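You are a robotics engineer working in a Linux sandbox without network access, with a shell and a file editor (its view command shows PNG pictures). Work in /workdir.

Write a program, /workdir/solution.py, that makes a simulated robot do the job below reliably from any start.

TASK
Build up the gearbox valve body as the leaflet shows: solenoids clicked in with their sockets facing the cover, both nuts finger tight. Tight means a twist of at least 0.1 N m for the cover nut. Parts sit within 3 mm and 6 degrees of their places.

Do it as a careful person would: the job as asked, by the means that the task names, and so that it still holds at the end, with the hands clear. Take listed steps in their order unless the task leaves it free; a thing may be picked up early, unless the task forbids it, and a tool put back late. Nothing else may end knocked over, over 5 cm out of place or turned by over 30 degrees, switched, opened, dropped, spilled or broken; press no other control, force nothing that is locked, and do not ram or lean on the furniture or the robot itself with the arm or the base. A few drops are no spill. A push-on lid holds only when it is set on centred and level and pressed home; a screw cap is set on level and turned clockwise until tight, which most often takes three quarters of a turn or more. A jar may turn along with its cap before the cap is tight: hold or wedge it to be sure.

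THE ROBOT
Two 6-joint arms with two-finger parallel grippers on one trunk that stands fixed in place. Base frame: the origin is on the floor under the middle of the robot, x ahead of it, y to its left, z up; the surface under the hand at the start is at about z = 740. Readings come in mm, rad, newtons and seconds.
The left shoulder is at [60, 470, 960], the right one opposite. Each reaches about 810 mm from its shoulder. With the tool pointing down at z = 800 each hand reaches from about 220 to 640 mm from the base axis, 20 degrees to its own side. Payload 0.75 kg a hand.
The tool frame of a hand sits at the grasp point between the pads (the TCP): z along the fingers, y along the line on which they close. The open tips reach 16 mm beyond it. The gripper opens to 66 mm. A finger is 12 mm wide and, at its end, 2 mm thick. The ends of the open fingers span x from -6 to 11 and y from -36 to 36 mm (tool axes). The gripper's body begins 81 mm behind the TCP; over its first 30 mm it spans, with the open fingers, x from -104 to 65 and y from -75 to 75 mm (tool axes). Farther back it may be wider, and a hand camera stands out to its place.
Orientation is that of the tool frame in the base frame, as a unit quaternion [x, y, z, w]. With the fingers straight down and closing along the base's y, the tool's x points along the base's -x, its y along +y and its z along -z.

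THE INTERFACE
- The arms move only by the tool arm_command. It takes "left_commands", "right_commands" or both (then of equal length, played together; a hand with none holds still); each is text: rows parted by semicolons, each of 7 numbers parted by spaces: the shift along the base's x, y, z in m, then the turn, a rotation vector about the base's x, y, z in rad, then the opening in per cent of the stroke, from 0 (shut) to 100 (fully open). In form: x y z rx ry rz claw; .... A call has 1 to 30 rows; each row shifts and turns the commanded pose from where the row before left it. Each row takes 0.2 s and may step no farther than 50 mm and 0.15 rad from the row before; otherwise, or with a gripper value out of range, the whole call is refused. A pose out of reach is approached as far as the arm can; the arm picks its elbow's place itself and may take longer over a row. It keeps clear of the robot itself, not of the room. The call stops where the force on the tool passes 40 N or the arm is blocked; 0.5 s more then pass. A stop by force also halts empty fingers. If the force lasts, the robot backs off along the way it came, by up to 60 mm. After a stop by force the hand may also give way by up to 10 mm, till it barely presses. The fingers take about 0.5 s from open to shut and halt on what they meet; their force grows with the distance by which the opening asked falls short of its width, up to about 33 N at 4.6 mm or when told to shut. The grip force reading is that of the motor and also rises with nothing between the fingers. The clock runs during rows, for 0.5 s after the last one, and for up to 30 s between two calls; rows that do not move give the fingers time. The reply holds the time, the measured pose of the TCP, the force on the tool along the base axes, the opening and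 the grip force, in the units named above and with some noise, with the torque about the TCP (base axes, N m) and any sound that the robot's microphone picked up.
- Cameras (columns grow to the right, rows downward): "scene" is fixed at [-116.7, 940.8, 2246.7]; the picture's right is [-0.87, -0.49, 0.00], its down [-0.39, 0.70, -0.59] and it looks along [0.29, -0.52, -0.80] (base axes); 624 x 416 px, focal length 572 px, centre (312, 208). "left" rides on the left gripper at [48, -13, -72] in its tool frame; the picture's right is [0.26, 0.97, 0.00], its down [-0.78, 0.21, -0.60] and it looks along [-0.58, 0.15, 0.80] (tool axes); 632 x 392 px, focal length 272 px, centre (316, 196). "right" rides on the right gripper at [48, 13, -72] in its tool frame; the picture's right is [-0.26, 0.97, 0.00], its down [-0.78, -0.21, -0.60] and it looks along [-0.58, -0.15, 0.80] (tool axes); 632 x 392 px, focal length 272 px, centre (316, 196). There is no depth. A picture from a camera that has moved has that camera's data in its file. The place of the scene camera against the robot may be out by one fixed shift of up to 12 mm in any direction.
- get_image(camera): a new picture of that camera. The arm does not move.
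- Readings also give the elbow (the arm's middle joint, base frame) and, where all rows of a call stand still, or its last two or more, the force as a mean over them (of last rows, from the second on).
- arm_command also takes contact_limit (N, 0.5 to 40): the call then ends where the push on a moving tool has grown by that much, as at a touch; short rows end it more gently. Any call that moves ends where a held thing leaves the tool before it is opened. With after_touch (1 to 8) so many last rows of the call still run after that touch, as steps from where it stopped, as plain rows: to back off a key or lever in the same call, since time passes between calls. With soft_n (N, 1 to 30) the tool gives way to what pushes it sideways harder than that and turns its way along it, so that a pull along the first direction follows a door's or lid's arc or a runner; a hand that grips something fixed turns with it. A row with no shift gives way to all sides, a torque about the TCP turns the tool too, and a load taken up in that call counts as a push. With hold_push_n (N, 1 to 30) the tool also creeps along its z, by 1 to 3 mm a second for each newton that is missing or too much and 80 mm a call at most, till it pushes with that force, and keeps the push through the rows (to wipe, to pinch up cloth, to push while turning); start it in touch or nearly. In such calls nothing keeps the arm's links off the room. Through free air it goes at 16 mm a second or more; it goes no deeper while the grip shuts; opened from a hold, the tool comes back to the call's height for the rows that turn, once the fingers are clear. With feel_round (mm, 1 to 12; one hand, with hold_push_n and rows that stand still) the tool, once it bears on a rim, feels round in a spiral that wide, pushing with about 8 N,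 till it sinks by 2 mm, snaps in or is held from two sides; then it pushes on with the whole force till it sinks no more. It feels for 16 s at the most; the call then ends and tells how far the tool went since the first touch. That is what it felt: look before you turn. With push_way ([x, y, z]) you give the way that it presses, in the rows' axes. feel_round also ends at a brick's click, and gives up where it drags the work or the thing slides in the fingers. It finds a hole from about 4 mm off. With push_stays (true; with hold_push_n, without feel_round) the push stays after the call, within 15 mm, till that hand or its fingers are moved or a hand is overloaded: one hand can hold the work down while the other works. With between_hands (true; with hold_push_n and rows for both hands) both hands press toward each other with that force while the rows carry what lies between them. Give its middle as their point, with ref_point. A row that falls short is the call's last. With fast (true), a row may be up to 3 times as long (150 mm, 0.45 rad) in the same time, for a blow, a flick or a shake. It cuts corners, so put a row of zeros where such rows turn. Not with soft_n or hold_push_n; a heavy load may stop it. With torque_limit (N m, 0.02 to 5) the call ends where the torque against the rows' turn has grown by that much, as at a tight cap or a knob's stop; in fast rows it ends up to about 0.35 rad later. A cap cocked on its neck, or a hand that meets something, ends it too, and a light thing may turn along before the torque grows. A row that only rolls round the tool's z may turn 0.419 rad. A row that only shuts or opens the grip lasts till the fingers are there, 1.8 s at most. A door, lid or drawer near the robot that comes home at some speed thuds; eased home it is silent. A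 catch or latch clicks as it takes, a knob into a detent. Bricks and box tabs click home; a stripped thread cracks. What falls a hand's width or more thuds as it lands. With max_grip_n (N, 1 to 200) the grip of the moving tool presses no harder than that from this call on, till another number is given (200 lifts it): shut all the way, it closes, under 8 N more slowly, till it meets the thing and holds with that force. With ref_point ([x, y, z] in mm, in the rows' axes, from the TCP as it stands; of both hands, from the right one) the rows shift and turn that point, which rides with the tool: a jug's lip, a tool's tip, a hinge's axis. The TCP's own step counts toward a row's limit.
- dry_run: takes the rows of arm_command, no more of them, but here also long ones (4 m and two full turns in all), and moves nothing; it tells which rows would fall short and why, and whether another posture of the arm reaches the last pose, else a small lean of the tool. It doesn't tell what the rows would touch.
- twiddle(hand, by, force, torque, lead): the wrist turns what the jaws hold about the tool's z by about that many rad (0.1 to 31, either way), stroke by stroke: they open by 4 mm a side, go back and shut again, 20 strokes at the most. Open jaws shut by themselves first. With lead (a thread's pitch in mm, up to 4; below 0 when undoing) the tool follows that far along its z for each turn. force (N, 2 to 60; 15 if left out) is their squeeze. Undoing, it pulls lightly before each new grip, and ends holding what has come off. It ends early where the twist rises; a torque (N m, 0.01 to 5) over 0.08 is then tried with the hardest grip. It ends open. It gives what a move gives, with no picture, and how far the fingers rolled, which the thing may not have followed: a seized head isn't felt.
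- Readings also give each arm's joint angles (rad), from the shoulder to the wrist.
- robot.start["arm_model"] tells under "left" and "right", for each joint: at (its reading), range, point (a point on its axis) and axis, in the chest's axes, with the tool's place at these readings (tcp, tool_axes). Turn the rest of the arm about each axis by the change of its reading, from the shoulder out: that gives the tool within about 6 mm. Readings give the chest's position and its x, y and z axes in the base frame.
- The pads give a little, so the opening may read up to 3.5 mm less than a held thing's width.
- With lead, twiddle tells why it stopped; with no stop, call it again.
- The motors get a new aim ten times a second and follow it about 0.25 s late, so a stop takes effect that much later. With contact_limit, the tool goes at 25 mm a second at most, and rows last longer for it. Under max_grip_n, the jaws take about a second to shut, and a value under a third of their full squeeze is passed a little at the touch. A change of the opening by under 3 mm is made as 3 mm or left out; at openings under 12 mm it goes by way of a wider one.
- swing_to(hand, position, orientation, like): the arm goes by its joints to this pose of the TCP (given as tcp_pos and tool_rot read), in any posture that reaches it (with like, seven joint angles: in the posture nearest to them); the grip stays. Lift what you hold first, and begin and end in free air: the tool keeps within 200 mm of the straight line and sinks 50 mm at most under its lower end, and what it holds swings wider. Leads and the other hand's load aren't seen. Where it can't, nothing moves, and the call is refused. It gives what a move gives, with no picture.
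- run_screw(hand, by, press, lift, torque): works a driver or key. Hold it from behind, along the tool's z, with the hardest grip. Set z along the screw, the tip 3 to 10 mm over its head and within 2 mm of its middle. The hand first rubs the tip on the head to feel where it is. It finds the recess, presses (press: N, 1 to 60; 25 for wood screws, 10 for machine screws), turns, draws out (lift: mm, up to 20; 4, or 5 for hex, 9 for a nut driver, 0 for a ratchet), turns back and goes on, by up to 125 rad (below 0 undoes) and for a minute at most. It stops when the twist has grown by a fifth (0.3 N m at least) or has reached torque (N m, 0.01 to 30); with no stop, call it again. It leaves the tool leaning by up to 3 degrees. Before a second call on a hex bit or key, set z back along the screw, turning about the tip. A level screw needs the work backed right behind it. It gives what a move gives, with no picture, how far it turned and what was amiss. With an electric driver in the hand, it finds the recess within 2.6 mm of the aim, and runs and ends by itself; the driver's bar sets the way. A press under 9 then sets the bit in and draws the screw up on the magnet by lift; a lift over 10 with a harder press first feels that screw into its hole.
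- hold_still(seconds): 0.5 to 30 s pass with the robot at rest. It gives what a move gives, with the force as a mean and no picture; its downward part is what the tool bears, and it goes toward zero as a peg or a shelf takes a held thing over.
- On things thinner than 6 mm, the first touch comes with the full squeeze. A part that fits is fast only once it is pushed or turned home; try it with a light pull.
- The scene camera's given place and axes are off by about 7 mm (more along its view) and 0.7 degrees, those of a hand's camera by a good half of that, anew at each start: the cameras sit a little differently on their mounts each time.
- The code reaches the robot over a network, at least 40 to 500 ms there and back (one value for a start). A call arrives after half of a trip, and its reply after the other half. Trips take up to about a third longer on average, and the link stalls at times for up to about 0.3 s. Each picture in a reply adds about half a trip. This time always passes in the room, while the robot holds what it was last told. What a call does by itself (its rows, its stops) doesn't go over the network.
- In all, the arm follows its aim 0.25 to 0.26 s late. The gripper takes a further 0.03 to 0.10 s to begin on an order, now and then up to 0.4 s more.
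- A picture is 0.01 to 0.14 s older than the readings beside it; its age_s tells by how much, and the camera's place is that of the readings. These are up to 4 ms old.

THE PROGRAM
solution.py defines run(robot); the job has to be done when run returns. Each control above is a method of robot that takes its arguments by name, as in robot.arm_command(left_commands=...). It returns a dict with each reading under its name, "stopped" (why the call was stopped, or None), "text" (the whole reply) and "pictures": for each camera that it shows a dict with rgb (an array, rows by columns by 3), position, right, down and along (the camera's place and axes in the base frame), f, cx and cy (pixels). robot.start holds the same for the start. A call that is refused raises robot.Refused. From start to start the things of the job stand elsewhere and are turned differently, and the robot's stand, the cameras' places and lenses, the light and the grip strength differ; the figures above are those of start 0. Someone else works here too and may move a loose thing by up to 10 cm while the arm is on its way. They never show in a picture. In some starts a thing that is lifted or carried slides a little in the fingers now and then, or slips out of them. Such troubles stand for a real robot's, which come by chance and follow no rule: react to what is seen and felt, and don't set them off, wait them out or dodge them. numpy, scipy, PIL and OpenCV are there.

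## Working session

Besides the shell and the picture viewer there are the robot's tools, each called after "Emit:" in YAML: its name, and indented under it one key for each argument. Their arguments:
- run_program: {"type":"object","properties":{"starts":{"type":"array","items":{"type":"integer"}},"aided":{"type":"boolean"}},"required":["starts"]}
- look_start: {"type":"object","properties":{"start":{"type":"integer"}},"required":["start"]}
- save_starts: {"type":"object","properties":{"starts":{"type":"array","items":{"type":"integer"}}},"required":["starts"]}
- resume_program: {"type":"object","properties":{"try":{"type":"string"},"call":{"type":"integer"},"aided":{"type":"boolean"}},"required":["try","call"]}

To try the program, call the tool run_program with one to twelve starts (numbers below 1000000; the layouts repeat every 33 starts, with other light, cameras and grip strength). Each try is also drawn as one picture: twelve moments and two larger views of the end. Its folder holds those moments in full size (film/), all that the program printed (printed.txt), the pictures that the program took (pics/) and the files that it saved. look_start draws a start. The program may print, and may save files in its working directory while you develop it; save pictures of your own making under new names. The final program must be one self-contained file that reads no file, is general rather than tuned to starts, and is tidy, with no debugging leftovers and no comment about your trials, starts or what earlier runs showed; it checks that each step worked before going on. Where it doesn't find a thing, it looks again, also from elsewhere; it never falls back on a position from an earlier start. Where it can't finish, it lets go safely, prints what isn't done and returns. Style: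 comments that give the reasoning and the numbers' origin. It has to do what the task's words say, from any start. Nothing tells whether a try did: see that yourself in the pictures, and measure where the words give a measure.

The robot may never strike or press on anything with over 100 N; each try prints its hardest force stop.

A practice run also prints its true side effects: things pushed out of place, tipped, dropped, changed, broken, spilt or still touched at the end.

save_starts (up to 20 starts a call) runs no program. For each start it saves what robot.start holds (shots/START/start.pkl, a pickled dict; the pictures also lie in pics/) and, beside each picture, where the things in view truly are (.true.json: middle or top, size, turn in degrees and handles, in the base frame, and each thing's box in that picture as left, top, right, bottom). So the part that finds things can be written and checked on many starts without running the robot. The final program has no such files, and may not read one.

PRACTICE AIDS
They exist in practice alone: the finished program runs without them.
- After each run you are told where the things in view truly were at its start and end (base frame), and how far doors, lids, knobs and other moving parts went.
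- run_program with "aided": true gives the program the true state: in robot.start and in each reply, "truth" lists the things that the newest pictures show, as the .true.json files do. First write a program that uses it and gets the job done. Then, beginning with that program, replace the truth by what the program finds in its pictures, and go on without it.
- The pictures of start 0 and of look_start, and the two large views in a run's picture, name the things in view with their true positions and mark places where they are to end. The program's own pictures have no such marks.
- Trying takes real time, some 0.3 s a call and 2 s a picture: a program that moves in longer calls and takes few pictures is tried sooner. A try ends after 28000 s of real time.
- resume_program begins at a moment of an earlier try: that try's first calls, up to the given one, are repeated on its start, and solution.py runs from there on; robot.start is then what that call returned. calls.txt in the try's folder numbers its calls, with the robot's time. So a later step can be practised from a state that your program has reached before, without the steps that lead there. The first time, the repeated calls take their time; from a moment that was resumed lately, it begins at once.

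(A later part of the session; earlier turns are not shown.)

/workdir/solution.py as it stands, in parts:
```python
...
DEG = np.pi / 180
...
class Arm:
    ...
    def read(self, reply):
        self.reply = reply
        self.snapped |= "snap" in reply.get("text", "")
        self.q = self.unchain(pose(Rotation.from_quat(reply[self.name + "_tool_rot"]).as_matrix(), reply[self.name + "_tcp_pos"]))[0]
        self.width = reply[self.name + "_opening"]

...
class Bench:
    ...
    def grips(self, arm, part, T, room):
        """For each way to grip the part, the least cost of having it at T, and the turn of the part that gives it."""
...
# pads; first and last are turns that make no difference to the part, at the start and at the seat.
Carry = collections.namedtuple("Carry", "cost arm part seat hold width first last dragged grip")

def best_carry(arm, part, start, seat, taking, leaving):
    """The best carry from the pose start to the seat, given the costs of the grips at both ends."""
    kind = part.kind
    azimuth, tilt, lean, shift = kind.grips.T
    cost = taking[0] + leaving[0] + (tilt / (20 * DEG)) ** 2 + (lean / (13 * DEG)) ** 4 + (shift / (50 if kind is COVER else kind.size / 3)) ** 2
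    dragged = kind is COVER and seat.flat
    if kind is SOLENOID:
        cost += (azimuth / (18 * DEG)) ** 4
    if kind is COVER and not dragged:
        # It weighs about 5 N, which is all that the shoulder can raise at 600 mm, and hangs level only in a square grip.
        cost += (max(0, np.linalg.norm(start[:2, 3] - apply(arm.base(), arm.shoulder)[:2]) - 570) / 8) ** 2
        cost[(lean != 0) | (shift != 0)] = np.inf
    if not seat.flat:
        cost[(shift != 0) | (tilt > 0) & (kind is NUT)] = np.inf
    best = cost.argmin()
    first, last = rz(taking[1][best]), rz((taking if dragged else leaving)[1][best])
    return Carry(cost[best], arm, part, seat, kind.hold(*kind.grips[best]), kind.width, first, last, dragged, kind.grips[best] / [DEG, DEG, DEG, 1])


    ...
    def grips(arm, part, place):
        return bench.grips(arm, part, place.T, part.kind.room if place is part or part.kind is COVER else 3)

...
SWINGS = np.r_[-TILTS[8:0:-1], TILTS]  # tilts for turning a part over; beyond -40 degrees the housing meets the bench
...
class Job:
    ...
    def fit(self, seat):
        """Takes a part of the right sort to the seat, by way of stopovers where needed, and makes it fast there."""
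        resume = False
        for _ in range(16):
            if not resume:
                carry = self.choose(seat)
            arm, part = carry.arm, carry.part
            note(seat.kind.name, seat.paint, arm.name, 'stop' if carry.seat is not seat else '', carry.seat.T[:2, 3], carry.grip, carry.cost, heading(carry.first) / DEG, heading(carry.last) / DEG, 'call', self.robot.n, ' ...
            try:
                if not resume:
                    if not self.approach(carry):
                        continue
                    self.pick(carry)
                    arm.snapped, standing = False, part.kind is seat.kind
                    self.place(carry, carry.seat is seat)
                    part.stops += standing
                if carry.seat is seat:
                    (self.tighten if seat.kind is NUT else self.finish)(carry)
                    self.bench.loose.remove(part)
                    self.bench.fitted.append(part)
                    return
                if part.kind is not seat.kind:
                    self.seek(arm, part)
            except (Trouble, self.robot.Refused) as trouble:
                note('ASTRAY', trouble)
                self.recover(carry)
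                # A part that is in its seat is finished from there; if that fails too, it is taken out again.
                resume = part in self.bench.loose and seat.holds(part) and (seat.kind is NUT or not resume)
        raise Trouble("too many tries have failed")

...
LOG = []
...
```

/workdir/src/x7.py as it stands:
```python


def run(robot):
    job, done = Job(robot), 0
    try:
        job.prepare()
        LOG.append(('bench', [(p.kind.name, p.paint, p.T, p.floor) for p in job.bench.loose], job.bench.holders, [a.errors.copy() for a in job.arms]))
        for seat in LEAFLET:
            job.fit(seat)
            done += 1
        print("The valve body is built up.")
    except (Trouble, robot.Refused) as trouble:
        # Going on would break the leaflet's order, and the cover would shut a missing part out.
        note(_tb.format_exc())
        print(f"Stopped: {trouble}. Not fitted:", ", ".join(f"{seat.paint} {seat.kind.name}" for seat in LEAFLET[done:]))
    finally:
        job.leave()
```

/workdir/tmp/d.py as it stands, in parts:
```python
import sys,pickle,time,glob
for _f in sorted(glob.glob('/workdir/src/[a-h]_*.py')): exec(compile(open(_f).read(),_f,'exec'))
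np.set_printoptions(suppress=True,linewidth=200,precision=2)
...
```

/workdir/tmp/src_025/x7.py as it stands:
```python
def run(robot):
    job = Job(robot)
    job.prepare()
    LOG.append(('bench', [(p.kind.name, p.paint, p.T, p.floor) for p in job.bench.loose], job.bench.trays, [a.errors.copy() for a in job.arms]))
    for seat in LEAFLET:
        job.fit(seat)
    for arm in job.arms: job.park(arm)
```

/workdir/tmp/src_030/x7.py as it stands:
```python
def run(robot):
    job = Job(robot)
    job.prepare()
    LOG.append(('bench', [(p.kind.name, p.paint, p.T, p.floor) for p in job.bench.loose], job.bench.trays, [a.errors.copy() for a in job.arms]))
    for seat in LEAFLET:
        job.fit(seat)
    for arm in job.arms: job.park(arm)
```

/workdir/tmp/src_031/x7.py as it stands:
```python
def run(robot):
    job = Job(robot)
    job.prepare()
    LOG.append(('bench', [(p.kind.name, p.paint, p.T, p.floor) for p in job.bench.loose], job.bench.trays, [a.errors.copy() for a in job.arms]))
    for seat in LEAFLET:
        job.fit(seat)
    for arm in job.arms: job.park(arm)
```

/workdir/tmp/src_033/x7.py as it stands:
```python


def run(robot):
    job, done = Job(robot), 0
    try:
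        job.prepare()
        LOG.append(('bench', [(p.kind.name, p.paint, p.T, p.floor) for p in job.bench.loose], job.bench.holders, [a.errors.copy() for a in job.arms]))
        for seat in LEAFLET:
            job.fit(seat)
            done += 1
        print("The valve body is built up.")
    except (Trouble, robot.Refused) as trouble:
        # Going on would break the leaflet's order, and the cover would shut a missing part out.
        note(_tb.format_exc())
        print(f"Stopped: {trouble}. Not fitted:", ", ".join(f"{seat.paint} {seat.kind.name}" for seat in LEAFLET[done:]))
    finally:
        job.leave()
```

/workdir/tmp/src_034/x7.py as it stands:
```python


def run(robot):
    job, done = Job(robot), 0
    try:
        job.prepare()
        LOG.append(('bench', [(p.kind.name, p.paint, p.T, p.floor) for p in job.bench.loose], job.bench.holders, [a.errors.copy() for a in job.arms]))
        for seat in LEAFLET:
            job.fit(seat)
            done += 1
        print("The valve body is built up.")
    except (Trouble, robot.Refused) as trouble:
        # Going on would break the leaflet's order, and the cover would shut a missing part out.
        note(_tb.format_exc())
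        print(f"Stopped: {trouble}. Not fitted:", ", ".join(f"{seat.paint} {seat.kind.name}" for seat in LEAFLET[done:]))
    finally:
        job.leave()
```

View /workdir/runs/035_start69/film.png

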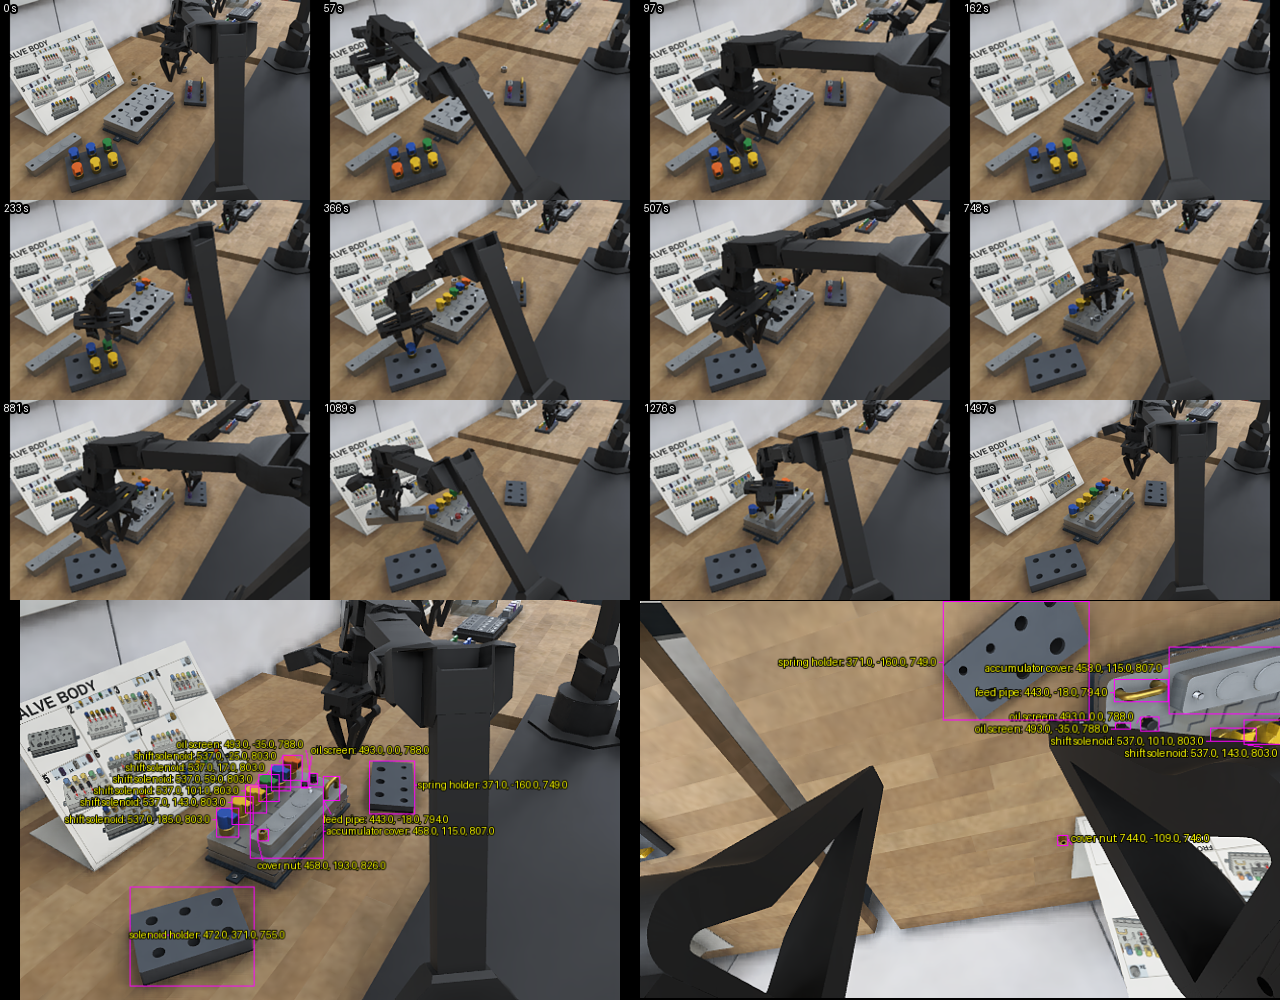

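```bash
cd /workdir/tmp; cat > final.py <<'E'
"""Builds the final solution.py from src by taking the development lines out."""
import glob, re, ast
s = ''.join(open(f).read() for f in sorted(glob.glob('/workdir/src/[a-h]_*.py')) + ['/workdir/src/x7.py'])
s = '\n'.join(l for l in s.split('\n') if not re.match(r'\s*(note\(|say\(|say = lambda|LOG\.append\()', l))
def cut(a, b=''):
    global s
    assert s.count(a) == 1, (a, s.count(a)); s = s.replace(a, b)
cut(' dragged grip")', ' dragged")')
cut(', kind.grips[best] / [DEG, DEG, DEG, 1])', ')')
s, n = re.subn(r', np\.array\(\[np\.arcsin\(take.*', ')', s); assert n == 1
s, n = re.subn(r',\n +np\.array\(\[SWINGS\[take.*', ')', s); assert n == 1
cut(' as trouble:\n                self.recover', ':\n                self.recover')
ast.parse(s)
open('/workdir/tmp/final_solution.py', 'w').write(s)
print(len(s.split('\n')), 'lines;', {w: sum(len(l) > w for l in s.split('\n')) for w in (120, 130, 140, 150)})
E
python3 final.py; python3 -m pyflakes final_solution.py 2>&1 | head; python3 -m black --version 2>&1 | head -1; awk 'length>132 {print NR": "$0}' final_solution.py
```

```text
1750 lines; {120: 94, 130: 49, 140: 21, 150: 4}
python3.13: No module named pyflakes
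python3.13: No module named black
278:     return Fit(view, image, lambda T: edges, lambda slope, level: slope > 4, guess, spread(8, 8, 8, 0.007, 0.007, 0.007), (8, 5, 3, 2))
405:         self.q = self.unchain(pose(Rotation.from_quat(reply[self.name + "_tool_rot"]).as_matrix(), reply[self.name + "_tcp_pos"]))[0]
546:         return View(picture["rgb"] / self.tint, picture["f"], (picture["cx"], picture["cy"]), self.tool() @ self.camera(), self.tool(), self.width)
578:         self.errors = least_squares(misses, self.errors / SPREAD, loss="soft_l1", f_scale=2.0, x_scale="jac", max_nfev=12).x * SPREAD
698:         self.height, self.grips = -self.solids[:, 5].min(), np.array(list(itertools.product(self.azimuths, TILTS, self.leans, self.shifts)))
714:         tips = apply(T, list(itertools.product((-0.4, 9.4), (-self.width / 2 - self.room, self.width / 2 + self.room), [16.3])))[:, 2]
804:              (np.vstack([ring(0, 17, 12)[[0, 1, 2, 3, 9, 10, 11], :3], spots((-19, 12, 0), (-19, -12, 0), (-26, 0, 0))]), None, -0.75)]
809:         edges = [top[top[:, 0] > -9.5], polygon([(-13, 7.7), (-23, 7.7), (-23, -7.7), (-13, -7.7)], 0.5, 5), barrel(eye, 13.7, -2, -42),
813:             edges += [line((-23.2, -5, z), (-23.2, 5, z), 5) for z in (-3, -14)] + [line((-23.2, y, -4), (-23.2, y, -13), 4) for y in (-5.9, 5.9)]
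823:         return [rim(eye, -1.1, 6.85, 1), barrel(eye, 6.95, -1, -38), rim(eye, -13.4, 6.9), rim(eye, -34.3, 6.9), rim(eye, -38.8, 6.85, -1)]
833:              (spots(*itertools.product((-2, 2), range(-14, 15, 4), [-5]), *itertools.product((-2, 2), (-22, 22), (-13, -20, -27))), None, 0.7),
896:         side = [flanks(eye, line((0, 0, -0.5), (0, 0, -10), 8), 7.1), rim(eye, 0, 7.1), rim(eye, -10.5, 8), rim(eye, -13, 8.45, -int(slope < -0.3))]
914:             self.grasps = grasps or [(0, 0, ACROSS, breadth, True), (0, 0, ALONG, length, True), (0, 0, AROUND, np.hypot(length, breadth), False)]
932: Fallen(PISTON, [(ring(0, 2.5, 6), None, 0.6), (back(15, [-6.7]), "dark", 0.5), (back(15, (-2, 2, 6, 10)), None, 0.7)], ry(np.pi / 2))
935: Fallen(SPRING, [(ring(-2, 3, 6), None, 0.5), (back(8, range(-14, 15, 4)), None, 0.7), (ring(-9, 22, 12), None, -0.7)], ry(np.pi / 2))
936: Fallen(SCREEN, [(ring(-1, 2.5, 6), "brass", 0.5), (back(7, (10, 14, 18)), None, 0.7), (back(7, (-10, -5, 0, 4)), "brass", 0.5)], ry(np.pi / 2))
944:                       (spots(*itertools.product((19, 24, 29), [26 * way], [-14]), *itertools.product((-8, -14), (-5, 0, 5), [-4])), None, -0.7)],
979: LEAFLET = ([Seat(SOLENOID, paint, at(*hole, 44)) for hole, paint in zip(SOLENOID_HOLES, ("blue", "yellow", "yellow", "green", "blue", "orange"))][::-1]
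980:            + [Seat(SCREEN, "black", at(*hole, 16)) for hole in SCREEN_HOLES] + [Seat(PIPE, "brass", at(*np.mean(PIPE_HOLES, 0), 28.6))]
983:            + [Seat(COVER, "grey", at(*BORES[1], 28), STUD_TOP, 0)] + [Seat(NUT, "brass", at(*stud, 41), STUD_TOP, 28) for stud in STUDS])
999: HAND_POINTS = np.array([*itertools.product((-24, 0, 24), np.linspace(-76, 76, 9), (-74, -100)), *itertools.product((44, 66), (-24, -8, 8, 24), (-70, -92)),
1000:                         *itertools.product(np.linspace(-106, -40, 4), (-28, 0, 28), [-95]), *itertools.product((-35, 35), (-35, 35), (-150, -200))], float)
1047:         cost = (np.maximum(np.c_[(reach - 560) / 15, (0.7 - q[:, 4]) / 0.2, (q[:, 1] - 1.14) / 0.03], 0) ** 2).sum(1) + (q[:, 5] / 2) ** 2
1048:         cost[(reach > LONGEST_REACH - 1) | (q < JOINT_LOW).any(1) | (q > JOINT_HIGH).any(1) | (q[:, 4] + arm.errors[4] < JOINT_LOW[4])] = np.inf
1085:     cost = taking[0] + leaving[0] + (tilt / (20 * DEG)) ** 2 + (lean / (13 * DEG)) ** 4 + (shift / (50 if kind is COVER else kind.size / 3)) ** 2
1107:         return [Seat(kind, part.paint, seat.T) for seat in LEAFLET if seat.kind is kind and seat.paint != part.paint and bench.vacant(seat, part)]
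1116:             seat = Seat(kind, part.paint, at(*(part.T[:2, 3] - way * rz(azimuth)[:2, 0]), TABLE + kind.height) @ rz(heading(part.T)), TABLE)
1141:             options.append(first._replace(cost=first.cost + best(part, stop, seat).cost + way / 50 + STOPOVER_COST * 4 ** part.stops))
1162:     seats = [Seat(kind, part.paint, hole.T @ rz(turn), hole.mouth) for hole in bench.holes if hole.kind is kind and bench.vacant(hole, part)
1185:         takes, taking = hands(bench, arm, part, apply(part.T, (x, y, -shape.height / 2)), part.floor, heading(part.T) + azimuths, width)
1193:             puts, leaving = hands(bench, arm, part, (*seat.T[:2, 3], TABLE + min(kind.radius, kind.height / 2)), TABLE, AROUND, width)
1277:                 poses = [arm.facing((-back * np.cos(azimuth), y * s - back * np.sin(azimuth), 0), attitude, distance) for back in range(0, 200, 20)]
1354:         near = [(arm, [(x + dx, y + dy, TABLE + 15) for dx in (-120, -50, 20, 90)], tilt * DEG) for dy, tilt in ((0, 10), (90, 20), (-90, 20))]
1359:         fit = fit_body(view, np.eye(4), spread(1.5, 1.5, 1.5, 0.006, 0.006, 0.006), (5, 3, 2), lambda places: self.bench.hides(view, places))
1361:             wide = fit_body(view, np.eye(4), spread(4, 4, 3, 0.015, 0.015, 0.015), (12, 8, 5, 3, 2), lambda places: self.bench.hides(view, places))
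1375:         shapes = [kind] + [shape for shape in (kind.upright, *kind.upright.fallen) if part.stray and shape is not kind and shape.height == kind.height]
1378:             fit = shape.track(view, part.T, spread(doubt, doubt, 1.5, 0.004, 0.004, 0.2 if kind is NUT or part.stray else 0.05), part.floor)
1400:             least, most = 0.95 * min(carry.width, kind.upright.width, kind.upright.height) - 4, carry.width * (1.22 if carry.dragged else 1.12)
1469:             T = at(radius * np.cos(angle), radius * np.sin(angle), seat.mouth + kind.height - seat.T[2, 3]) @ seat.T @ carry.last @ inv(arm.hold)
1523:             doubts += [(high, spread(aside, aside, 8, 0.05, 0.05, 4 * turn)) for high, aside in ((8, 0.8), (place.floor + kind.height - T[2, 3], 4))]
```

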